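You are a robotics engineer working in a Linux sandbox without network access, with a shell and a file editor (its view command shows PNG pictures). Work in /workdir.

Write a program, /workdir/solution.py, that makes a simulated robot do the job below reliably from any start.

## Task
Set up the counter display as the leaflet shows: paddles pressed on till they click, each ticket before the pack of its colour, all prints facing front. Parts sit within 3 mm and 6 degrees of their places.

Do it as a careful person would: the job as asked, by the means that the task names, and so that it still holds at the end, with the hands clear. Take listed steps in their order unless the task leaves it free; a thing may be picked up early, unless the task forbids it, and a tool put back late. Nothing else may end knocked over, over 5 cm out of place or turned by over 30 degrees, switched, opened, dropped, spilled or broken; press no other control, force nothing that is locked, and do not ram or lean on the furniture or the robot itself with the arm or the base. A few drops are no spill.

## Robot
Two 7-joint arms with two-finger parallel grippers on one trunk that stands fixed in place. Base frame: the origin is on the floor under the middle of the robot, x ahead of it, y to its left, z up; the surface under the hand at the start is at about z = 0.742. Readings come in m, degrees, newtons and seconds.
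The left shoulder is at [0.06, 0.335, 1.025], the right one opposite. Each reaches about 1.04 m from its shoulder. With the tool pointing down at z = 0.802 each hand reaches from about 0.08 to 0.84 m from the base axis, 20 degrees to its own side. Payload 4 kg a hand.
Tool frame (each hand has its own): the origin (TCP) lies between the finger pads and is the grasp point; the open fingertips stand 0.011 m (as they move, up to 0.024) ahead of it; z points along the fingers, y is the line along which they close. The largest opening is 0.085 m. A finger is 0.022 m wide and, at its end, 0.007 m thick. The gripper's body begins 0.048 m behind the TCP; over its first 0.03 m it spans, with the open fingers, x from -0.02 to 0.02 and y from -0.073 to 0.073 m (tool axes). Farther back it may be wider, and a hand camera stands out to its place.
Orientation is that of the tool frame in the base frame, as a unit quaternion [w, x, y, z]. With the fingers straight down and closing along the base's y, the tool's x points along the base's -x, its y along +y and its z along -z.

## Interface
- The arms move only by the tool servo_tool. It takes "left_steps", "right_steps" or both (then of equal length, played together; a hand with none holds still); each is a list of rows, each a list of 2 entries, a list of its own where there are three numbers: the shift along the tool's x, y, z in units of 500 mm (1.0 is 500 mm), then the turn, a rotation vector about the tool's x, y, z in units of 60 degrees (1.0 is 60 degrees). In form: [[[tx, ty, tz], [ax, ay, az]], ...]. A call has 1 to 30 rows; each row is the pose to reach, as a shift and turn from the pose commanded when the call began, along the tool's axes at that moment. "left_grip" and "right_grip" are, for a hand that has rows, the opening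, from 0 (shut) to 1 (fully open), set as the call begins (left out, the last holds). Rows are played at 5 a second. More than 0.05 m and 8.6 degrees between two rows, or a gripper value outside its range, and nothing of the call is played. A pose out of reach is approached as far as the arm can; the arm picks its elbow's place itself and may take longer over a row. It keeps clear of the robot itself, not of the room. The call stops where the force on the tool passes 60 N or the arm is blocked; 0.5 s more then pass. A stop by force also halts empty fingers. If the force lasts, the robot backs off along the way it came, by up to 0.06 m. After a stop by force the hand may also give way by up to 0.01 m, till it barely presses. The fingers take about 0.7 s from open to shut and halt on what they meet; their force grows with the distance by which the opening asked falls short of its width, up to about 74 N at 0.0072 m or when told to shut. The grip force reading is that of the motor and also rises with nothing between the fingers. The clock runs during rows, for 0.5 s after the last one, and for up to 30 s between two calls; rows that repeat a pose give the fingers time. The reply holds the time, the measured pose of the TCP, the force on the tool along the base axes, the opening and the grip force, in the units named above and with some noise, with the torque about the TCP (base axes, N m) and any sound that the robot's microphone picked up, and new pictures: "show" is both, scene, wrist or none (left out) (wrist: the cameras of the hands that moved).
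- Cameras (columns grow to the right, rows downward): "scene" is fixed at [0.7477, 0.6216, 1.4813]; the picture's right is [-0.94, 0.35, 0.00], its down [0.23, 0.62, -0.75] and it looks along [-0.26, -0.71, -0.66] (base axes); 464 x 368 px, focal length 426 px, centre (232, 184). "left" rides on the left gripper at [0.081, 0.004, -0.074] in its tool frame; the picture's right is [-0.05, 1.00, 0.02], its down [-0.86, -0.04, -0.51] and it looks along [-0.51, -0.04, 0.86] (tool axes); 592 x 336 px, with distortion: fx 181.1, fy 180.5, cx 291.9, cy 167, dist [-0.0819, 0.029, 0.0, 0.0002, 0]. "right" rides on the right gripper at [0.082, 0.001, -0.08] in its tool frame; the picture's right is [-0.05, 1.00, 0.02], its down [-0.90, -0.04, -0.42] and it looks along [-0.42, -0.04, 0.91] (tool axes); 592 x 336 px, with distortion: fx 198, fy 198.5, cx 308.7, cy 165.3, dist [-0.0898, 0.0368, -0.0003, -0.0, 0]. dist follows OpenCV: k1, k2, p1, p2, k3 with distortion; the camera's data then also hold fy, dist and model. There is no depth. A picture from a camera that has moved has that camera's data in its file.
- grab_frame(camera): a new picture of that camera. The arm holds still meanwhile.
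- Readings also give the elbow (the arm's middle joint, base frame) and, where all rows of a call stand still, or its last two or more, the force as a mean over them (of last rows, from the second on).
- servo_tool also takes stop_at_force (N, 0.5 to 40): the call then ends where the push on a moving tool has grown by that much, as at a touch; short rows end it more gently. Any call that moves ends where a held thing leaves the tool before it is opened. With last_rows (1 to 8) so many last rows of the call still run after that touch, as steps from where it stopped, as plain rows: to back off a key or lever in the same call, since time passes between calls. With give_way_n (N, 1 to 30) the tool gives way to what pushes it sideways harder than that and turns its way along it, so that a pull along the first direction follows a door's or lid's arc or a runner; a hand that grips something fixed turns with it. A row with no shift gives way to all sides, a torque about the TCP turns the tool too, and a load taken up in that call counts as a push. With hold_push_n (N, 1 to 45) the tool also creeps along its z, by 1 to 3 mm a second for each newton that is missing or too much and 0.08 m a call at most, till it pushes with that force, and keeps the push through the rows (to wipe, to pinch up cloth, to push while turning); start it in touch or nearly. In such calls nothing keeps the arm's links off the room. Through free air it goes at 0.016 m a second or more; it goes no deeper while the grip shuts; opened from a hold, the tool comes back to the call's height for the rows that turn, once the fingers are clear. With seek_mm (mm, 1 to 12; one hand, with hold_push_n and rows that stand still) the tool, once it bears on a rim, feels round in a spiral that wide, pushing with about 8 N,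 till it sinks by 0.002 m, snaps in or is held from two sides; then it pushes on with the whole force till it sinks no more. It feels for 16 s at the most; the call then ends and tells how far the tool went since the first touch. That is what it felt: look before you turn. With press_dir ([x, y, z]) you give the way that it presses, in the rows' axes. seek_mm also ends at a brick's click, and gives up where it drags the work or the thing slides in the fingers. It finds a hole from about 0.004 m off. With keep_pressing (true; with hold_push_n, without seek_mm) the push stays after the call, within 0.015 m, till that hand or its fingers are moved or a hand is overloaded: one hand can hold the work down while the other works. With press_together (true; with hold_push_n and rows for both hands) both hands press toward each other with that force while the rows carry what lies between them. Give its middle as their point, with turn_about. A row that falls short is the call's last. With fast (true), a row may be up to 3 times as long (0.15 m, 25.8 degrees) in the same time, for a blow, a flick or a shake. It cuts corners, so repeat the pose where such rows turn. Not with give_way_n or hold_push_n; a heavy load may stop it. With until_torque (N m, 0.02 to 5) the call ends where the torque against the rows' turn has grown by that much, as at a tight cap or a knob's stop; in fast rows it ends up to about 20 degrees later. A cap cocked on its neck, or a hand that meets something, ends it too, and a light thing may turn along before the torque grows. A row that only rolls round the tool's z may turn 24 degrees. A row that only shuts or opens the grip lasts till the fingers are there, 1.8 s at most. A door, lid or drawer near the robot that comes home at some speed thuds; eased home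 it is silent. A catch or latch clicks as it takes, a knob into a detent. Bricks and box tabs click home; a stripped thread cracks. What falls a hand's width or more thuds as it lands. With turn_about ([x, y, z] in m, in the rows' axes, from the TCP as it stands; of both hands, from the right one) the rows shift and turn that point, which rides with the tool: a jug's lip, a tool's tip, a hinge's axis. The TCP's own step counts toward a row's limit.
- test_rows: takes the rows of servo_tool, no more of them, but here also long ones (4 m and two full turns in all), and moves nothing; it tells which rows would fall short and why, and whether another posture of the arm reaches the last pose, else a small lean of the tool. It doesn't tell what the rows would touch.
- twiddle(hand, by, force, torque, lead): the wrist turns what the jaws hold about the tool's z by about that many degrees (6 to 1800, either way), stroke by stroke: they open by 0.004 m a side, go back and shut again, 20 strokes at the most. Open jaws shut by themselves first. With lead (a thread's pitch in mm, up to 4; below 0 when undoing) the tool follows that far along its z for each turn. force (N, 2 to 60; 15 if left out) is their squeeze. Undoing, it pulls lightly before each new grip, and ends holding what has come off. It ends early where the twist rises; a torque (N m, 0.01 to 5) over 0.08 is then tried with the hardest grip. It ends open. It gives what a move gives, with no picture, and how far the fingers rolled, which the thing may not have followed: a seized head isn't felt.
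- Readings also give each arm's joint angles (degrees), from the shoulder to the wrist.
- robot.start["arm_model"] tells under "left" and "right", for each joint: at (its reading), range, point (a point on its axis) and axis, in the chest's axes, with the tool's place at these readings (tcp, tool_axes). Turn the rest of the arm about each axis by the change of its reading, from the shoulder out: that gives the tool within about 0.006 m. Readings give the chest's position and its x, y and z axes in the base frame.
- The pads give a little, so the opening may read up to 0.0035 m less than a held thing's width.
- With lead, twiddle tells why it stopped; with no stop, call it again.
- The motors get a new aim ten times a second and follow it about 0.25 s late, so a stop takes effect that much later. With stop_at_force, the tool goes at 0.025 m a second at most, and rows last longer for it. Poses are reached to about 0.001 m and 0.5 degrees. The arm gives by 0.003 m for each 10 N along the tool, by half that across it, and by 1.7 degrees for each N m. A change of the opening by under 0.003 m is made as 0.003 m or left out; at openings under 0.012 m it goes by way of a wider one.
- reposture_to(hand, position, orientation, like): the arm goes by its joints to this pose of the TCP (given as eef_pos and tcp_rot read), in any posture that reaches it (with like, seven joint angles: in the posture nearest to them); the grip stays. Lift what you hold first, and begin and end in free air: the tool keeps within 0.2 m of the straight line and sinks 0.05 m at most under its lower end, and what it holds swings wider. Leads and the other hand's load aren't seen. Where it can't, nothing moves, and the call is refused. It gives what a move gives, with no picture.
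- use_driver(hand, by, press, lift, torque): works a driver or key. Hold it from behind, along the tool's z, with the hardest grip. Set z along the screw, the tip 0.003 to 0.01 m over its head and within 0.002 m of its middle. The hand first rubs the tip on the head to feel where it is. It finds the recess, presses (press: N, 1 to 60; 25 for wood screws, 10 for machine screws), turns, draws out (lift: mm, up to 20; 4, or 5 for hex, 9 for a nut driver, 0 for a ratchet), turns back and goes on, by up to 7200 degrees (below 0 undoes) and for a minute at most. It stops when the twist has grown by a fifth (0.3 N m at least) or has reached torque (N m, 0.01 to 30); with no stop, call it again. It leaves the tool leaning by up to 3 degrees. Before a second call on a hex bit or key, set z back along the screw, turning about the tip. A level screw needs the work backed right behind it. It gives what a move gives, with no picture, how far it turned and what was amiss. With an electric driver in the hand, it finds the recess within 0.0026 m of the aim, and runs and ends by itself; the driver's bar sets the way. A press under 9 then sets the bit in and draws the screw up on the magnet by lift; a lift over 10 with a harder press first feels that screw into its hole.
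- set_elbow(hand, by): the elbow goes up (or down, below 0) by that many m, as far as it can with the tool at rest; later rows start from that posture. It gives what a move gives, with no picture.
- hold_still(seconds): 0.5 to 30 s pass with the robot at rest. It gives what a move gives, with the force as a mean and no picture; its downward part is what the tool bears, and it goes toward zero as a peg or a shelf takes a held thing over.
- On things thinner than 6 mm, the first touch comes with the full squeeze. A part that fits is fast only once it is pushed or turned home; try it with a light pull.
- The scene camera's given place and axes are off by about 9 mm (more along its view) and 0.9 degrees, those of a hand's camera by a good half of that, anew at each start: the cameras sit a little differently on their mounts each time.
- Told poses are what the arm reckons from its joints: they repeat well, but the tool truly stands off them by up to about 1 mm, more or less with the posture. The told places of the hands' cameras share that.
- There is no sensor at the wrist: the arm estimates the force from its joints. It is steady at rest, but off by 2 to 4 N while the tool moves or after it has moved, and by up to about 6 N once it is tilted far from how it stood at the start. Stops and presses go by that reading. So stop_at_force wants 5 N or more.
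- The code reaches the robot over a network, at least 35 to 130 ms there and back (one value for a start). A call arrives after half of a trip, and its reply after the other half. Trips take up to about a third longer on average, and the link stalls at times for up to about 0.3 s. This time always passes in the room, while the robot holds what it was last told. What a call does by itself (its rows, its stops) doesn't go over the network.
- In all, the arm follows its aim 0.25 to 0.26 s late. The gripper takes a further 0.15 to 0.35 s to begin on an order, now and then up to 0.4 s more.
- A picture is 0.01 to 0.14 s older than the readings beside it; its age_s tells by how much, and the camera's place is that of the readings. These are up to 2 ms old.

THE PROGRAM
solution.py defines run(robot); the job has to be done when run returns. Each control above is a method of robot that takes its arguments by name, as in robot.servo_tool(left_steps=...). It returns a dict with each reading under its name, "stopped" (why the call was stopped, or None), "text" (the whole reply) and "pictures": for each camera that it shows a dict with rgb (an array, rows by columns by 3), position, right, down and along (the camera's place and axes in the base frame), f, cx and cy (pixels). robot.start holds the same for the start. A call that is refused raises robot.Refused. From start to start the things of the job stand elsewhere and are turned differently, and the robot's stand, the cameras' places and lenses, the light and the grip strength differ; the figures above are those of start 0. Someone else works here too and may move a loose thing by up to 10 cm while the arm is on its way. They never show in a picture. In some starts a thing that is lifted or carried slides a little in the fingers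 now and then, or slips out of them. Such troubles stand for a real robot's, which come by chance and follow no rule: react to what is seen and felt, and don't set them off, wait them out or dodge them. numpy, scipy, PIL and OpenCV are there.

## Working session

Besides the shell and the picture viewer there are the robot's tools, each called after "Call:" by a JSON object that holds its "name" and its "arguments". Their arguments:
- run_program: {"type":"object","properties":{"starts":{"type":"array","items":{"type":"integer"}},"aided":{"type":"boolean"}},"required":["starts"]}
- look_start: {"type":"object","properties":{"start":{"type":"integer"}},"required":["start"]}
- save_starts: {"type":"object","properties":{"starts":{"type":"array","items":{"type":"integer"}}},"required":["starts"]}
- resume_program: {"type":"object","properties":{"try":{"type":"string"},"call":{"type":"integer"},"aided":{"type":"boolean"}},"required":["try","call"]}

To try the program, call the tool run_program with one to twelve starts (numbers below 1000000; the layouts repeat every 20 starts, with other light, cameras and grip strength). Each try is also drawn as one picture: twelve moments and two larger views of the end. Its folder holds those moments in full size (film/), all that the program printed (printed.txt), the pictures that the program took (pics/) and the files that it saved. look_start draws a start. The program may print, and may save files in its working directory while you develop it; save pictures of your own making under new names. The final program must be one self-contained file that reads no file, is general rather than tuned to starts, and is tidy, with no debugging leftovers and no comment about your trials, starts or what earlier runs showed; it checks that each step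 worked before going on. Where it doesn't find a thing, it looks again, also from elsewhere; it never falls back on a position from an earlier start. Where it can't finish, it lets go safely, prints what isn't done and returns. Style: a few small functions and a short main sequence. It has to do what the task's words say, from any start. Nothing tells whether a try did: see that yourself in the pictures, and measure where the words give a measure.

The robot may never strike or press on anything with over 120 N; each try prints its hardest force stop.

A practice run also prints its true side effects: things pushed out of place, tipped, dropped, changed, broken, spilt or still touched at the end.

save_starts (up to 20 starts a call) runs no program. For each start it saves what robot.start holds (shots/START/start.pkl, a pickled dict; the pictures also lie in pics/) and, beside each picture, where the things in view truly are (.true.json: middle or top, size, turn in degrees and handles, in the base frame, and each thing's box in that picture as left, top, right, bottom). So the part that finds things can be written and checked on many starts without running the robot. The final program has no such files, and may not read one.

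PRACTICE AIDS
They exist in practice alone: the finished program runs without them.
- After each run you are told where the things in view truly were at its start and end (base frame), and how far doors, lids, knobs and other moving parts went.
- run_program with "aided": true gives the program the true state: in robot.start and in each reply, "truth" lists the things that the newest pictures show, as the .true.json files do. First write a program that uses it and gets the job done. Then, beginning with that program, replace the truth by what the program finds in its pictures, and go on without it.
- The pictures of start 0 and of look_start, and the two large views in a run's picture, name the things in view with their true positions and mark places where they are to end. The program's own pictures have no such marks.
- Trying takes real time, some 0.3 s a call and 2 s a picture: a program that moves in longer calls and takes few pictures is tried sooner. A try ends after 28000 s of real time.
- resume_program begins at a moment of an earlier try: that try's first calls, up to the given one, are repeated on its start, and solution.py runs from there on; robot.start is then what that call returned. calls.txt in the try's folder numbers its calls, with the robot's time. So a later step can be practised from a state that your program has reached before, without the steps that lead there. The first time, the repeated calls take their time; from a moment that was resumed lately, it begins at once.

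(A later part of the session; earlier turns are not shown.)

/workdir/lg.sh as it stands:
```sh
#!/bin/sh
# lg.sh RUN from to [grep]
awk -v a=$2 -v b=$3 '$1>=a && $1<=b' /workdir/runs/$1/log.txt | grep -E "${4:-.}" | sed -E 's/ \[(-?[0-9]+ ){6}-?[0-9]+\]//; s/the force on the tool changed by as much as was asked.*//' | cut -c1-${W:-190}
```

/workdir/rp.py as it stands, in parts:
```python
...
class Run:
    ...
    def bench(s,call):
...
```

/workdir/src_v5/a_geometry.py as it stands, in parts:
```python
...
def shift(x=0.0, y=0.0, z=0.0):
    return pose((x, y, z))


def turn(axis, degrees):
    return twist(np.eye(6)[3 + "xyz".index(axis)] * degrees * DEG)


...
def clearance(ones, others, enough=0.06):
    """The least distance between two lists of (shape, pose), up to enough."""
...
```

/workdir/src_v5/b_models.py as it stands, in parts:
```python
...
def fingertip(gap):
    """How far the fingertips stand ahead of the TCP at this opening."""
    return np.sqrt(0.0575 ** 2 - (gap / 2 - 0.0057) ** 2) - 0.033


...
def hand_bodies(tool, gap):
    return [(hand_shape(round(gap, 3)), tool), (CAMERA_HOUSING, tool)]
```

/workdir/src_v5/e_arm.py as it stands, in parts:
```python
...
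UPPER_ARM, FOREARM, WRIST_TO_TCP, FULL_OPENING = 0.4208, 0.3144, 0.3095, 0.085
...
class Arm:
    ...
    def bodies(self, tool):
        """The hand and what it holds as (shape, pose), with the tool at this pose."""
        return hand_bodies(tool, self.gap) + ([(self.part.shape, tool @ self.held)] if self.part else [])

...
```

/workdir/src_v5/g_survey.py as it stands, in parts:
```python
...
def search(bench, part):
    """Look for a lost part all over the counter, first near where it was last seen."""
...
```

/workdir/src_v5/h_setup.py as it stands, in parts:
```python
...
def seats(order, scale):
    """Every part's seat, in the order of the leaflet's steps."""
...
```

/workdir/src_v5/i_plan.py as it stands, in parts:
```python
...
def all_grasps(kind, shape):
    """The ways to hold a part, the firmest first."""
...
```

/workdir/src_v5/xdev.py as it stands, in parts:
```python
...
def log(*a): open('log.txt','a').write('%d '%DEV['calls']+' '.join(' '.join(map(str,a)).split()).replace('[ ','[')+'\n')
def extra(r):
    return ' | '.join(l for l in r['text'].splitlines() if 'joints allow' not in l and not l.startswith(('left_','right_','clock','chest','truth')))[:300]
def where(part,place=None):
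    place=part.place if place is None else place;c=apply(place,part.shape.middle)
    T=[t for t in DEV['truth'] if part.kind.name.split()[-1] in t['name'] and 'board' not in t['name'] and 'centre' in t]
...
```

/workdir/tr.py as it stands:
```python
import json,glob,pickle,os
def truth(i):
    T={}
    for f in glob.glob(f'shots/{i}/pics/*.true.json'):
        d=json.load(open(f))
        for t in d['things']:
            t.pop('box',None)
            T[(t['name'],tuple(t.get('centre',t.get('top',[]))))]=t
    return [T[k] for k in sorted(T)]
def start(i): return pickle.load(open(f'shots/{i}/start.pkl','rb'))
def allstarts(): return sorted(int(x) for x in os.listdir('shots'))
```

View /workdir/pics/m.png

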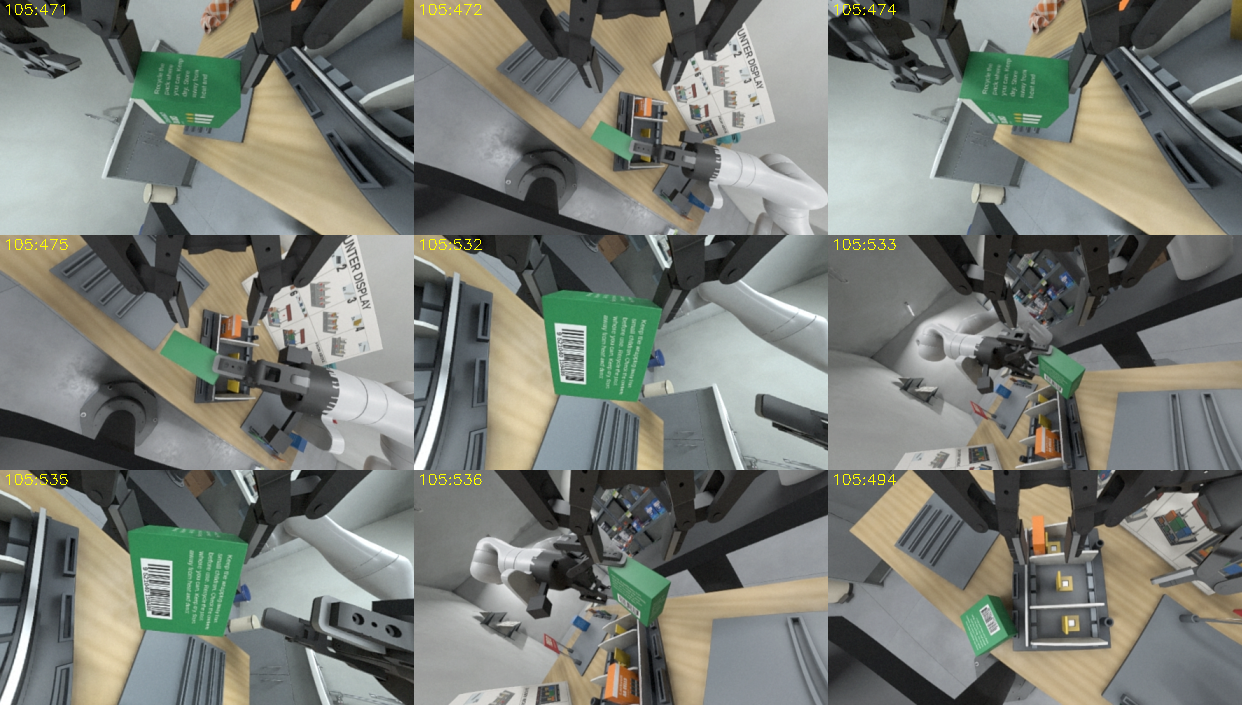

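```bash
cd /workdir && ls runs/016_start107/film | tr '\n' ' '; ls runs/016_start107/pics | head -4; python - <<'E'
import glob,re
for d in sorted(glob.glob('runs/016_start*')):
    prev={};out=[]
    for l in open(d+'/log.txt'):
        w=l.split()
        if w[1] in 'lr':
            j=list(map(int,re.search(r'\[((?:-?\d+ ){6}-?\d+)\]',l).group(1).split()));p=re.search(r'\[(.*?)\]',l).group(1)
            if w[1] in prev and (prev[w[1]][0][1]>0)!=(j[1]>0): out.append(f"{w[0]}{w[1]} {prev[w[1]][0][:3]}->{j[:3]} {[int(float(x)) for x in prev[w[1]][1].split()]}->{[int(float(x)) for x in p.split()]}")
            prev[w[1]]=j,p
    if out: print(d[-3:],*out[:4],sep='\n   ')
E
W=200; sed -n '/^41[2-9] /p' runs/016_start107/log.txt | cut -c1-190; grep -E '^(32[5-9]|330) ' runs/016_start109/log.txt | cut -c1-230; grep -E '^(53[3-6]) ' runs/016_start107/log.txt | cut -c1-230
```

```text
00_0s.png 01_37s.png 02_77s.png 03_117s.png 04_207s.png 05_291s.png 06_465s.png 07_639s.png 08_834s.png 09_981s.png 10_1148s.png 11_1321s.png 000_left.json
000_left.png
000_right.json
000_right.png
100
   40l [8, 29, 5]->[-16, 0, 20] [575, 205, 991]->[301, 501, 1019]
   95l [-16, 0, 20]->[23, 57, -10] [298, 500, 1020]->[572, -149, 882]
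   111r [16, 32, 9]->[-2, -1, 34] [527, -251, 882]->[298, -499, 1020]
   126r [-1, 0, 34]->[-11, 35, 24] [301, -499, 1019]->[513, -344, 907]
101
   39l [18, 33, 19]->[-2, 0, 34] [590, 184, 976]->[301, 500, 1019]
   41r [27, -2, 62]->[52, 2, 51] [301, -500, 1020]->[428, -313, 981]
   97l [-2, -1, 33]->[32, 48, 1] [299, 500, 1020]->[591, -155, 883]
   112l [32, 48, 1]->[-3, -1, 33] [591, -157, 882]->[299, 500, 1022]
102
   2r [-30, 5, -24]->[-41, 0, -6] [384, -376, 1027]->[300, -500, 1020]
   40l [-9, 36, 0]->[-25, 0, 10] [612, 335, 974]->[300, 498, 1021]
   42r [-41, 0, -6]->[-22, 4, -33] [301, -499, 1020]->[433, -267, 993]
   84r [-15, 10, -15]->[-29, 0, 6] [503, -340, 1029]->[299, -500, 1020]
103
   2r [-23, 5, -17]->[-34, 0, 1] [387, -369, 1027]->[299, -499, 1020]
   40l [-2, 43, 7]->[-18, 0, 18] [663, 309, 963]->[298, 498, 1020]
   42r [-34, 0, 1]->[-15, 8, -26] [300, -499, 1019]->[457, -273, 982]
   84r [-20, 13, -21]->[-34, 0, 2] [516, -344, 1028]->[300, -500, 1019]
104
   42r [-31, 0, 5]->[-2, 5, -19] [299, -500, 1020]->[429, -214, 997]
   84r [-6, 10, -14]->[-26, 0, 10] [501, -290, 1033]->[299, -499, 1022]
   98r [-26, 0, 10]->[-13, 50, -8] [300, -500, 1020]->[640, -220, 896]
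   113r [-13, 50, -8]->[-25, 0, 10] [640, -219, 894]->[300, -499, 1021]
105
   2r [-29, 5, -23]->[-40, 0, -4] [385, -374, 1028]->[300, -500, 1020]
   3r [-40, 0, -4]->[-40, 1, -4] [300, -500, 1020]->[300, -500, 1020]
   40l [11, 22, 22]->[-2, -1, 33] [500, 289, 960]->[300, 500, 1019]
   42r [-40, 1, -4]->[-15, -4, -22] [300, -500, 1020]->[370, -271, 980]
106
   2r [-4, 6, -2]->[-19, 0, 17] [395, -340, 1021]->[301, -501, 1020]
   43l [-24, 32, -5]->[-34, 0, 2] [551, 429, 954]->[301, 499, 1020]
   45r [-19, 0, 16]->[9, 2, -7] [300, -499, 1019]->[408, -224, 984]
   87r [10, 8, 5]->[-10, 0, 25] [487, -293, 1029]->[301, -501, 1021]
107
   39l [-12, 47, -2]->[-29, 0, 7] [678, 373, 960]->[299, 500, 1019]
   41r [-35, 0, 0]->[-13, 11, -29] [299, -500, 1020]->[472, -244, 986]
   84r [-48, 1, -12]->[-48, 0, -12] [300, -500, 1019]->[300, -499, 1019]
   86l [-29, 0, 7]->[-20, 15, -20] [300, 500, 1019]->[459, 363, 938]
108
   39l [18, 22, 13]->[-7, -1, 29] [524, 176, 1009]->[299, 501, 1020]
   45r [146, -11, 116]->[125, 3, 104] [445, -208, 946]->[445, -208, 996]
   46r [125, 3, 104]->[165, -44, 128] [445, -208, 996]->[559, -173, 994]
   86r [175, -56, 95]->[47, 56, -2] [585, -44, 989]->[499, 156, 891]
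109
   2r [-8, 6, -4]->[-22, 0, 13] [392, -353, 1010]->[300, -500, 1020]
   44l [3, 17, 16]->[-9, -1, 26] [457, 307, 960]->[299, 499, 1020]
   47r [7, -7, 1]->[27, 6, -14] [362, -285, 988]->[413, -115, 961]
   94l [-9, 0, 26]->[-3, 32, -2] [300, 500, 1020]->[528, 345, 883]
110
   39l [-3, 41, -8]->[-33, 0, 3] [650, 240, 958]->[299, 501, 1018]
   41r [24, -2, 59]->[40, 8, 41] [299, -500, 1020]->[467, -301, 981]
   94l [-33, 0, 3]->[16, 56, -18] [301, 499, 1019]->[663, -116, 870]
   111l [-32, 1, 5]->[-31, 0, 4] [301, 502, 1018]->[300, 499, 1019]
111
   40l [13, 24, 13]->[-7, -1, 28] [533, 217, 981]->[299, 498, 1021]
   42r [-63, 1, -28]->[-44, -1, -46] [300, -499, 1020]->[402, -305, 988]
   43r [-44, -1, -46]->[-16, 18, -56] [402, -305, 988]->[478, -160, 964]
   95l [-8, -1, 28]->[21, 64, -6] [298, 499, 1020]->[552, -95, 882]
412 l 4 t 753.8 [644. 56.4 884.6] e [0.3 0. 0.1] 0.0 F [1.2 -0.3 -1. ] gap 0.0 52.0 [-138 -62 -121 50 -50 87 -114]
413 l 2 t 754.8 [644. 56.4 884.3] e [0.3 0. -0.2] 0.0 F [1.1 -0.3 -1. ] gap 0.0 51.6 [-138 -62 -121 50 -50 87 -114]
414 l 1 t 756.3 [644. 56.4 884.3] e [0. 0. 0.] 0.0 F [1.1 -0.4 -0.9] gap 24.0 0.2 [-138 -62 -121 50 -50 87 -114]
415 l 7 t 758.3 [752.6 308.3 883.7] e [-0.8 -0.2 -1. ] 0.4 F [-0.9 -1.2 -1.5] gap 24.0 0.1 [-169 -68 -124 30 -51 93 -88]
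416 l 6 t 760.1 [718.9 309.2 1020.7] e [0.6 -0.4 1.1] 0.3 F [0.5 -1.3 -0.6] gap 24.0 0.1 [-172 -60 -122 20 -51 108 -92]
416 REPOSTURE left [-171.6 -59.5 -121.5 20.2 -50.8 107.9 -92.3] [2.4 56.2 -0. 21. 0.4 102. -104.1]
416 TROUBLE a move of the left arm was refused: it found no way there; nothing moved
417 l 1 t 761.9 [718.9 309.2 1020.2] e [0. 0. -0.5] 0.0 F [0. -1.5 -1.5] gap 85.0 0.0 [-172 -60 -121 20 -51 108 -92]
418 l 20 t 766.5 [691.5 311. 994.1] e [-0.5 -0.3 -0.3] 0.3 F [-1.2 0.4 -1.1] gap 85.0 0.1 [-164 -45 -140 56 -29 78 71]
419 l 16 t 770.4 [672.9 311.1 976.1] e [1.2 -1.9 2.4] 8.7 F [-1.6 0. -1.6] gap 85.0 0.1 [-175 -34 -172 74 -5 58 175] left hand out of reach, approached as far as the arm can: row 16 (row 16:
325 l 5 t 549.5 [429.8 -58.6 877.5] e [0.2 -0.3 0.3] 0.3 F [1.7 -0.9 0.6] gap 3.6 26.0 [62 41 28 83 -21 61 -112]
326 l 3 t 550.6 [429. -58.1 847.9] e [-0.6 0.2 -0.1] 0.5 F [1.8 -1.6 2.4] gap 3.6 25.9 [62 43 27 85 -22 57 -111]
326 watch 5.48 [59.4 244.3 164. ]
327 r 12 t 555.1 [560.2 -125.8 926.1] e [2.2 -1.7 3. ] 0.5 F [0.8 1.6 1. ] gap 84.8 0.0 [-3 55 -29 56 -3 90 -28]
328 r 5 t 557.4 [559.4 -125.3 1022.4] e [-0.8 0.5 -0.7] 0.1 F [0.9 0.7 1.6] gap 84.8 0.1 [-1 51 -29 44 -5 104 -32]
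328 REPOSTURE right [-0.7 51.1 -29.4 44.2 -5.1 103.6 -32.2] [1.4 49.7 -24.4 44.6 -8.8 104. -30.8]
330 r 5 t 560.0 [557.7 -124.3 922.6] e [-0.3 -0.2 -0.5] 0.0 F [1.2 1.6 2. ] gap 84.8 0.0 [-1 54 -24 56 -7 90 -26]
533 r 1 t 963.1 [652.4 -20.6 889.4] e [0.1 -0.1 -0.2] 0.2 F [-1.2 -2.4 1.2] gap 64.8 0.0 [16 63 -44 40 39 85 70]
534 r 11 t 966.7 [732.4 -448.6 883.9] e [2.6 1.8 -2.9] 0.6 F [-0.3 0.2 1.2] gap 64.8 0.1 [-29 56 -36 57 22 63 34]
535 r 6 t 969.2 [731.7 -450.2 1015.7] e [-0.7 -1.6 0.4] 0.1 F [-1.4 -1.1 2.7] gap 64.8 0.1 [-27 52 -39 40 21 82 35]
535 REPOSTURE right [-26.7 51.8 -38.6 40.2 20.8 82. 35.4] [-14.6 47.3 0. 41.9 -10.7 80.2 47.3]
```

```bash
cd /workdir && W=260 ./lg.sh 016_start109 474 620 'PLAN|found|held|pregr|heard|TROU|prints|stopped|reach|watch|clear|VERIFY|DOWN'; cat runs/016*/log.txt | grep -oE '\] (left|right|stopped).*' | sed -E 's/[0-9.]+/N/g; s/left|right/X/g' | cut -c1-200 | sort | uniq -c | sort -rn | head -12
```

```text
478 prints [0. 0. 0. 248.8 0. 237.2 0.3 0.2]
478 found orange ticket 0.79 sure False at [314.8 -487.2 750.6] 105
484 prints [55.3 1.2 1. 0. 52.5 0. 0. 0. ]
487 prints [86.5 2.9 2.7 0. 81.8 0. 0. 0. ]
490 prints [140. 3.5 3.2 0. 132.6 0. 0. 0. ]
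494 prints [171.8 4.7 4.5 0. 162.8 0. 0. 0. ]
494 ==== PLAN orange ticket 12.2 | r ('x', (0, 0, 16), -105, 0) [-0. -16.8 10.3] [62.5] | l ('y', (0, 0, 35), 0, 0) [-0. 0. 55.2] [9.]
499 pregrasp 0.90 [0.1 0.2 0.2] [-0.2 -0. 0.1] at [314.7 -487.2 750.3] 105
511 held 0.83 like 1.00 slid [-1. 5.7] -0.4 at [361.1 -44.1 883.6] -4
514 held 0.89 like 1.00 slid [0.4 -0.6] 0.0 at [361.4 -44.7 883.6] -4
525 watch 5.01 [52. -328.8 133.8]
527 r 15 t 903.3 [200.6 -11.5 908.8] e [5.1 -30.1 6.4] 15.5 F [0.9 0.1 -0.3] gap 85.0 0.2 right hand out of reach, approached as far as the arm can: row 14 (row 14: the arm would meet the robot's body; short by 0.016 m and 8.0 degrees)
528 TROUBLE a move of the right arm was refused: it found no way there; nothing moved
557 prints [-33.9 15.6]
557 found orange ticket 0.78 sure True at [341.7 -45.6 765.1] -98
557 ==== PLAN orange ticket 4.3 | l ('y', (0, 0, 35), 0, 180) [-0. 0. 55.2] [23. 9.]
562 l 4 t 975.1 [338. 41.1 907.8] e [-4.9 86.8 23.1] 30.3 F [1.6 -0.4 3. ] gap 23.6 0.0 left hand out of reach, approached as far as the arm can: row 1 (row 1: joint 1 at its end (1 is at the shoulder); short by 0.019 m and 6.0 degrees)
567 pregrasp 0.80 [0.1 -0.4 -0. ] [0.2 -0. -0.4] at [341.3 -45.7 765.1] -98
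571 l 5 t 992.8 [342. -45.5 830.1] e [0.6 0.5 0.3] 0.2 F [1.2 -0.5 -0.7] gap 0.0 21.6 stopped in row 5 (left hand): the held thing left the tool; the commanded pose is now the measured one
572 TROUBLE the orange ticket is not in the hand
593 prints [-35.3 14.6]
593 found orange ticket 0.78 sure True at [341.6 -45.9 765. ] -98
593 ==== PLAN orange ticket 4.4 | r ('y', (0, 0, 35), 0, 180) [-0. 0. 55.2] [23. 9.]
597 pregrasp 0.88 [-0.3 -0.4 -0. ] [0.2 -0. -0.2] at [341.2 -45.6 765. ] -98
604 watch 4.40 [98.4 -211.8 80.2]
609 held 0.88 like 1.00 slid [0.6 -1. ] 0.2 at [416.6 17.3 821.5] -99
612 held 0.85 like 1.00 slid [-0.1 0.2] -0.2 at [416.7 18.3 791.7] -98
616 held 0.83 like 1.00 slid [-0.4 -0.4] 1.5 at [416.6 17.9 777.2] -98
616 DOWN [0.4 0.1 1.7] [1. 0.3 2.4]
620 VERIFY 0.85 1.00 [0.7 -0.1 2. ] [-0.2 -0.7 0.1] at [416.5 18.3 775.6] -98
620 prints [78.5 0. ]
620 ==== PLAN green ticket 4.8 | r ('y', (0, 0, 35), 0, 0) [-0. 0. 55.2] [23. 12.]
     49 ] stopped in row N (X hand): the force on the tool changed by as much as was asked; the commanded pose now lies on the row's line, as far along as the tool got
      6 ] stopped in row N (X hand): the held thing X the tool; the commanded pose is now the measured one
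      5 ] X hand out of reach, approached as far as the arm can: row N (row N: joint N at its end (N is at the shoulder); short by N m and N degrees)
      4 ] X hand out of reach, approached as far as the arm can: row N (row N: joint N, N at its end (N is at the shoulder); short by N m and N degrees)
      2 ] X hand out of reach, approached as far as the arm can: row N (row N: the arm would meet the robot's body; short by N m and N degrees)
```

```bash
cd /workdir && grep -h "robot's body" runs/0*/log.txt | cut -c1-150; python - <<'E'
from dev import *
import re
st=pickle.load(open('shots/0/start.pkl','rb'))
A={s[0]:Arm(types.SimpleNamespace(start=st),s) for s in('left','right')}
def fk(a,j):
    F=shift(*a.shoulder);P=[]
    for n,s,q,L in zip('zyzyzyz',a.signs,j,(0,0,UPPER_ARM,0,FOREARM,0,WRIST_TO_TCP)):
        F=F@turn(n,s*q)@shift(z=L)
        if L:P.append(F[:3,3])
    return np.array(P)
W=[]
for f in glob.glob('runs/01[3-6]*/log.txt'):
    for l in open(f):
        m=re.search(r'\[((?:-?\d+ ){6}-?\d+)\]',l);w=l.split()
        if m and w[1] in 'lr':
            P=fk(A[w[1]],list(map(int,m.group(1).split())));W.append(P[1])
            if "robot's body" in l or 'other' in l or 'itself' in l: print(f[5:18],w[1],P.round(2).tolist(),l[-110:-1])
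W=np.array(W)
for y in np.arange(0,.4,.05): print(round(y,2),W[(abs(W[:,1])>y)&(abs(W[:,1])<y+.05),0].min().round(3),end='; ')
E
```

```text
527 r 15 t 903.3 [200.6 -11.5 908.8] e [5.1 -30.1 6.4] 15.5 F [0.9 0.1 -0.3] gap 85.0 0.2 [83 23 -20 125 55 59 21] right hand out of reach, approached
725 r 14 t 1262.3 [284.3 -153.6 904.1] e [1.2 -57.4 17.8] 16.1 F [0.3 1.2 0.1] gap 85.0 0.0 [-48 -57 -74 140 -51 41 -175] right hand out of reach, app
016_start109/ r [[0.08, -0.17, 1.41], [0.01, -0.01, 1.15], [0.2, -0.01, 0.91]] as far as the arm can: row 14 (row 14: the arm would meet the robot's body; short by 0.016 m and 8.0 degrees)
016_start109/ r [[-0.18, -0.07, 1.25], [0.12, -0.11, 1.17], [0.29, -0.16, 0.91]] as far as the arm can: row 13 (row 13: the arm would meet the robot's body; short by 0.029 m and 8.0 degrees)
015_start13/l r [[0.38, -0.08, 1.12], [0.53, 0.19, 1.05], [0.59, -0.05, 0.86]] ched as far as the arm can: row 3 (row 3: the arm would meet the other arm; short by 0.001 m and 6.0 degrees)
015_start13/l r [[0.38, -0.08, 1.12], [0.53, 0.19, 1.06], [0.59, -0.05, 0.87]] ched as far as the arm can: row 1 (row 1: the arm would meet the other arm; short by 0.003 m and 4.0 degrees)
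015_start13/l r [[0.38, -0.08, 1.12], [0.53, 0.19, 1.06], [0.59, -0.05, 0.87]] ched as far as the arm can: row 1 (row 1: the arm would meet the other arm; short by 0.003 m and 4.0 degrees)
015_start13/l r [[0.38, -0.08, 1.12], [0.53, 0.19, 1.06], [0.59, -0.05, 0.87]] ched as far as the arm can: row 1 (row 1: the arm would meet the other arm; short by 0.003 m and 4.0 degrees)
015_start13/l r [[0.38, -0.08, 1.12], [0.53, 0.19, 1.06], [0.59, -0.05, 0.87]] ched as far as the arm can: row 1 (row 1: the arm would meet the other arm; short by 0.003 m and 4.0 degrees)
015_start13/l r [[0.38, -0.08, 1.12], [0.53, 0.19, 1.06], [0.58, -0.05, 0.87]] ched as far as the arm can: row 1 (row 1: the arm would meet the other arm; short by 0.002 m and 5.0 degrees)
015_start13/l r [[0.38, -0.08, 1.12], [0.53, 0.19, 1.06], [0.58, -0.05, 0.87]] ched as far as the arm can: row 1 (row 1: the arm would meet the other arm; short by 0.002 m and 5.0 degrees)
015_start13/l r [[0.38, -0.08, 1.12], [0.53, 0.19, 1.06], [0.58, -0.05, 0.87]] ched as far as the arm can: row 1 (row 1: the arm would meet the other arm; short by 0.002 m and 5.0 degrees)
015_start13/l r [[0.38, -0.08, 1.12], [0.53, 0.19, 1.06], [0.58, -0.05, 0.87]] ched as far as the arm can: row 1 (row 1: the arm would meet the other arm; short by 0.002 m and 5.0 degrees)
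015_start13/l r [[0.38, -0.08, 1.11], [0.53, 0.19, 1.05], [0.59, -0.05, 0.86]] ched as far as the arm can: row 5 (row 5: the arm would meet the other arm; short by 0.004 m and 0.0 degrees)
015_start13/l r [[0.37, -0.08, 1.13], [0.53, 0.19, 1.07], [0.59, -0.05, 0.88]] ched as far as the arm can: row 1 (row 1: the arm would meet the other arm; short by 0.003 m and 5.0 degrees)
015_start13/l r [[0.37, -0.08, 1.13], [0.53, 0.19, 1.07], [0.59, -0.05, 0.88]] ched as far as the arm can: row 1 (row 1: the arm would meet the other arm; short by 0.003 m and 5.0 degrees)
015_start13/l r [[0.37, -0.08, 1.13], [0.53, 0.19, 1.07], [0.59, -0.05, 0.88]] ched as far as the arm can: row 1 (row 1: the arm would meet the other arm; short by 0.003 m and 5.0 degrees)
015_start13/l r [[0.37, -0.08, 1.13], [0.53, 0.19, 1.07], [0.59, -0.05, 0.88]] ched as far as the arm can: row 1 (row 1: the arm would meet the other arm; short by 0.003 m and 5.0 degrees)
015_start13/l r [[0.38, -0.08, 1.12], [0.53, 0.19, 1.06], [0.59, -0.05, 0.87]] ched as far as the arm can: row 5 (row 5: the arm would meet the other arm; short by 0.004 m and 0.0 degrees)
015_start13/l r [[0.37, -0.08, 1.13], [0.53, 0.19, 1.07], [0.58, -0.05, 0.88]] ched as far as the arm can: row 1 (row 1: the arm would meet the other arm; short by 0.003 m and 4.0 degrees)
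015_start13/l r [[0.37, -0.08, 1.13], [0.53, 0.19, 1.07], [0.58, -0.05, 0.88]] ched as far as the arm can: row 1 (row 1: the arm would meet the other arm; short by 0.003 m and 4.0 degrees)
015_start13/l r [[0.37, -0.08, 1.13], [0.53, 0.19, 1.07], [0.58, -0.05, 0.88]] ched as far as the arm can: row 1 (row 1: the arm would meet the other arm; short by 0.003 m and 4.0 degrees)
015_start13/l r [[0.37, -0.08, 1.13], [0.53, 0.19, 1.07], [0.58, -0.05, 0.88]] ched as far as the arm can: row 1 (row 1: the arm would meet the other arm; short by 0.003 m and 4.0 degrees)
015_start13/l r [[0.37, -0.08, 1.13], [0.53, 0.19, 1.07], [0.59, -0.05, 0.88]] ched as far as the arm can: row 5 (row 5: the arm would meet the other arm; short by 0.004 m and 0.0 degrees)
015_start13/l r [[0.37, -0.08, 1.13], [0.53, 0.19, 1.07], [0.59, -0.06, 0.89]] ched as far as the arm can: row 2 (row 2: the arm would meet the other arm; short by 0.004 m and 0.0 degrees)
015_start13/l r [[0.37, -0.08, 1.13], [0.53, 0.19, 1.07], [0.59, -0.06, 0.89]] ched as far as the arm can: row 1 (row 1: the arm would meet the other arm; short by 0.008 m and 2.0 degrees)
015_start13/l r [[0.37, -0.08, 1.13], [0.53, 0.19, 1.07], [0.59, -0.06, 0.89]] ched as far as the arm can: row 1 (row 1: the arm would meet the other arm; short by 0.008 m and 3.0 degrees)
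015_start13/l r [[0.37, -0.08, 1.13], [0.53, 0.19, 1.07], [0.59, -0.06, 0.89]] ched as far as the arm can: row 1 (row 1: the arm would meet the other arm; short by 0.008 m and 2.0 degrees)
015_start13/l r [[0.37, -0.08, 1.13], [0.53, 0.19, 1.07], [0.59, -0.06, 0.89]] ched as far as the arm can: row 1 (row 1: the arm would meet the other arm; short by 0.008 m and 3.0 degrees)
015_start13/l r [[0.37, -0.08, 1.13], [0.53, 0.19, 1.07], [0.59, -0.05, 0.88]] ched as far as the arm can: row 6 (row 6: the arm would meet the other arm; short by 0.004 m and 0.0 degrees)
015_start13/l r [[0.37, -0.08, 1.13], [0.53, 0.19, 1.08], [0.59, -0.05, 0.89]] ched as far as the arm can: row 3 (row 3: the arm would meet the other arm; short by 0.004 m and 0.0 degrees)
015_start13/l r [[0.37, -0.08, 1.13], [0.53, 0.19, 1.08], [0.59, -0.05, 0.9]] ched as far as the arm can: row 1 (row 1: the arm would meet the other arm; short by 0.008 m and 2.0 degrees)
015_start13/l r [[0.37, -0.08, 1.13], [0.53, 0.19, 1.08], [0.59, -0.05, 0.9]] ched as far as the arm can: row 1 (row 1: the arm would meet the other arm; short by 0.008 m and 2.0 degrees)
015_start13/l r [[0.37, -0.08, 1.13], [0.53, 0.19, 1.08], [0.59, -0.05, 0.9]] ched as far as the arm can: row 1 (row 1: the arm would meet the other arm; short by 0.008 m and 2.0 degrees)
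015_start13/l r [[0.37, -0.08, 1.13], [0.53, 0.19, 1.08], [0.59, -0.05, 0.9]] ched as far as the arm can: row 1 (row 1: the arm would meet the other arm; short by 0.008 m and 2.0 degrees)
015_start13/l r [[0.38, -0.08, 1.12], [0.53, 0.19, 1.06], [0.59, -0.05, 0.87]] ed as far as the arm can: row 10 (row 10: the arm would meet the other arm; short by 0.005 m and 0.0 degrees)
015_start13/l r [[0.37, -0.08, 1.13], [0.54, 0.19, 1.08], [0.59, -0.05, 0.89]] ched as far as the arm can: row 4 (row 4: the arm would meet the other arm; short by 0.006 m and 0.0 degrees)
015_start13/l r [[0.37, -0.08, 1.13], [0.54, 0.19, 1.08], [0.59, -0.05, 0.89]] ached as far as the arm can: row 1 (row 1: the arm would meet the other arm; short by 0.01 m and 3.0 degrees)
015_start13/l r [[0.37, -0.08, 1.13], [0.54, 0.19, 1.08], [0.59, -0.05, 0.89]] ached as far as the arm can: row 1 (row 1: the arm would meet the other arm; short by 0.01 m and 3.0 degrees)
015_start13/l r [[0.37, -0.08, 1.13], [0.54, 0.19, 1.08], [0.59, -0.05, 0.89]] ached as far as the arm can: row 1 (row 1: the arm would meet the other arm; short by 0.01 m and 3.0 degrees)
015_start13/l r [[0.37, -0.08, 1.13], [0.54, 0.19, 1.08], [0.59, -0.05, 0.89]] ached as far as the arm can: row 1 (row 1: the arm would meet the other arm; short by 0.01 m and 3.0 degrees)
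015_start13/l r [[0.38, -0.08, 1.12], [0.53, 0.19, 1.06], [0.58, -0.05, 0.87]] ed as far as the arm can: row 10 (row 10: the arm would meet the other arm; short by 0.004 m and 0.0 degrees)
015_start13/l r [[0.37, -0.07, 1.13], [0.53, 0.19, 1.08], [0.58, -0.05, 0.9]] ched as far as the arm can: row 4 (row 4: the arm would meet the other arm; short by 0.003 m and 0.0 degrees)
015_start13/l r [[0.37, -0.07, 1.13], [0.53, 0.19, 1.08], [0.58, -0.05, 0.9]] ched as far as the arm can: row 1 (row 1: the arm would meet the other arm; short by 0.009 m and 2.0 degrees)
015_start13/l r [[0.37, -0.07, 1.13], [0.53, 0.19, 1.08], [0.58, -0.05, 0.9]] ched as far as the arm can: row 1 (row 1: the arm would meet the other arm; short by 0.009 m and 2.0 degrees)
015_start13/l r [[0.37, -0.07, 1.13], [0.53, 0.19, 1.08], [0.58, -0.05, 0.9]] ched as far as the arm can: row 1 (row 1: the arm would meet the other arm; short by 0.009 m and 2.0 degrees)
015_start13/l r [[0.37, -0.07, 1.13], [0.53, 0.19, 1.08], [0.58, -0.05, 0.9]] ched as far as the arm can: row 1 (row 1: the arm would meet the other arm; short by 0.008 m and 2.0 degrees)
015_start13/l r [[0.38, -0.08, 1.11], [0.53, 0.19, 1.05], [0.58, -0.05, 0.86]] ed as far as the arm can: row 14 (row 14: the arm would meet the other arm; short by 0.004 m and 0.0 degrees)
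015_start13/l r [[0.37, -0.07, 1.13], [0.53, 0.19, 1.08], [0.59, -0.04, 0.89]] ched as far as the arm can: row 5 (row 5: the arm would meet the other arm; short by 0.007 m and 0.0 degrees)
015_start13/l r [[0.37, -0.07, 1.13], [0.53, 0.19, 1.08], [0.59, -0.04, 0.89]] ched as far as the arm can: row 1 (row 1: the arm would meet the other arm; short by 0.009 m and 3.0 degrees)
015_start13/l r [[0.37, -0.07, 1.13], [0.53, 0.19, 1.08], [0.59, -0.04, 0.89]] ched as far as the arm can: row 1 (row 1: the arm would meet the other arm; short by 0.008 m and 2.0 degrees)
015_start13/l r [[0.37, -0.07, 1.13], [0.53, 0.19, 1.06], [0.59, -0.05, 0.88]] ched as far as the arm can: row 1 (row 1: the arm would meet the other arm; short by 0.006 m and 1.0 degrees)
015_start13/l r [[0.37, -0.07, 1.13], [0.52, 0.2, 1.07], [0.58, -0.05, 0.88]] ched as far as the arm can: row 1 (row 1: the arm would meet the other arm; short by 0.007 m and 2.0 degrees)
015_start13/l r [[0.37, -0.08, 1.13], [0.54, 0.19, 1.06], [0.59, -0.06, 0.88]] ched as far as the arm can: row 5 (row 5: the arm would meet the other arm; short by 0.004 m and 0.0 degrees)
015_start13/l r [[0.37, -0.07, 1.13], [0.53, 0.19, 1.07], [0.59, -0.05, 0.89]] ched as far as the arm can: row 2 (row 2: the arm would meet the other arm; short by 0.008 m and 0.0 degrees)
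0.0 0.008; 0.05 0.016; 0.1 0.109; 0.15 0.133; 0.2 0.118; 0.25 0.192; 0.3 0.201; 0.35 0.176; 
```

```bash
cd /workdir && for s in 102 107 108 109; do W=100 ./lg.sh 016_start$s 0 2000 | grep -B9 SLIP | grep -E 'pregrasp|SLIP' | cut -c1-40 | tr '\n' ';'; echo; done; python - <<'E'
from rp import *
for name,call in(('016_start109',609),('016_start108',578)):
    R=Run(name);b=R.bench(max(c for c in R.rec if c<=call));print(b.scale)
    for s in b.seats[11:14]:
        p=[p for p in b.parts if p.kind is s.kind][0];o=[]
        for g in all_grasps(p.kind,p.shape):
            if g.style==('y',(0,0,35),0,0): o.append('%.0f:%.1f'%((p.shape.size[2]-g.hold[2,3]+fingertip(g.width))*1000,1000*clearance(hand_bodies(b.base@s.goal@g.hold,g.width+.006),b.bodies(p),.012)))
        print(s.kind.name,o)
E
grep -h PLAN runs/016*/log.txt | sed -E 's/^[0-9]+ ==== PLAN //; s/(orange|green|blue) //' | grep -v '|.*|' | python -c "
import sys,re,collections
C=collections.defaultdict(list)
for l in sys.stdin: C[l.split()[0]].append(round(float(re.findall(r'\[(.*?)\]',l)[0].split()[2])))
for k,v in C.items(): print(k,sorted(collections.Counter(v).items()))"
```

```text
184 pregrasp 0.82 [-0.1 0.3 0.1] [0.2 0.;189 SLIP divider gap 0.0;
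574 pregrasp 0.83 [-0.1 -0. 0. ] [0.1 0.;579 SLIP orange ticket gap 0.0;
233 pregrasp 0.88 [0.9 -0. -0.1] [0.2 -0;238 SLIP paddle gap 0.0;
452 pregrasp 0.88 [0. 0.7 0. ] [0.1 -0. ;458 SLIP orange ticket gap 0.0;567 pregrasp 0.80 [0.1 -0.4 -0. ] [0.2 -;572 SLIP orange ticket gap 0.0;663 pregrasp 0.86 [0.3 0.2 0. ] [-0. -0.;670 SLIP blue ticket gap 0.0;
0.000923307088419832
orange ticket ['23:-2.6', '18:0.1', '13:2.8', '10:4.0', '7:5.4', '3:6.2']
green ticket ['23:-0.0', '18:2.7', '13:4.6', '10:6.2', '7:6.8', '3:9.4']
blue ticket ['23:-3.9', '18:-1.1', '13:1.6', '10:3.5', '7:4.1', '3:6.3']
0.0009958024239602001
orange ticket ['24:-1.9', '19:0.8', '14:2.7', '10:5.4', '7:6.8', '4:6.8']
green ticket ['24:0.4', '19:2.7', '14:5.8', '10:7.0', '7:7.0', '4:9.2']
blue ticket ['24:-3.2', '19:-0.5', '14:2.2', '10:3.1', '7:5.8', '4:7.2']
divider [(44, 2), (45, 5), (46, 17), (47, 6), (48, 6), (50, 2), (51, 2), (52, 1), (57, 1), (58, 1), (60, 1), (61, 1), (63, 1), (66, 1)]
paddle [(45, 1), (47, 1), (48, 12), (49, 8), (50, 5)]
fence [(45, 1), (46, 9), (47, 3)]
pack [(74, 1), (77, 1), (78, 1), (79, 1), (80, 4), (81, 4), (82, 10), (83, 4), (84, 4), (85, 2), (86, 3), (87, 1), (89, 1)]
ticket [(53, 1), (54, 2), (55, 13), (56, 12), (57, 5), (58, 6)]
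sign [(73, 1), (140, 1), (141, 2), (143, 1), (144, 1), (145, 1), (146, 1), (148, 1), (151, 1), (154, 1)]
```

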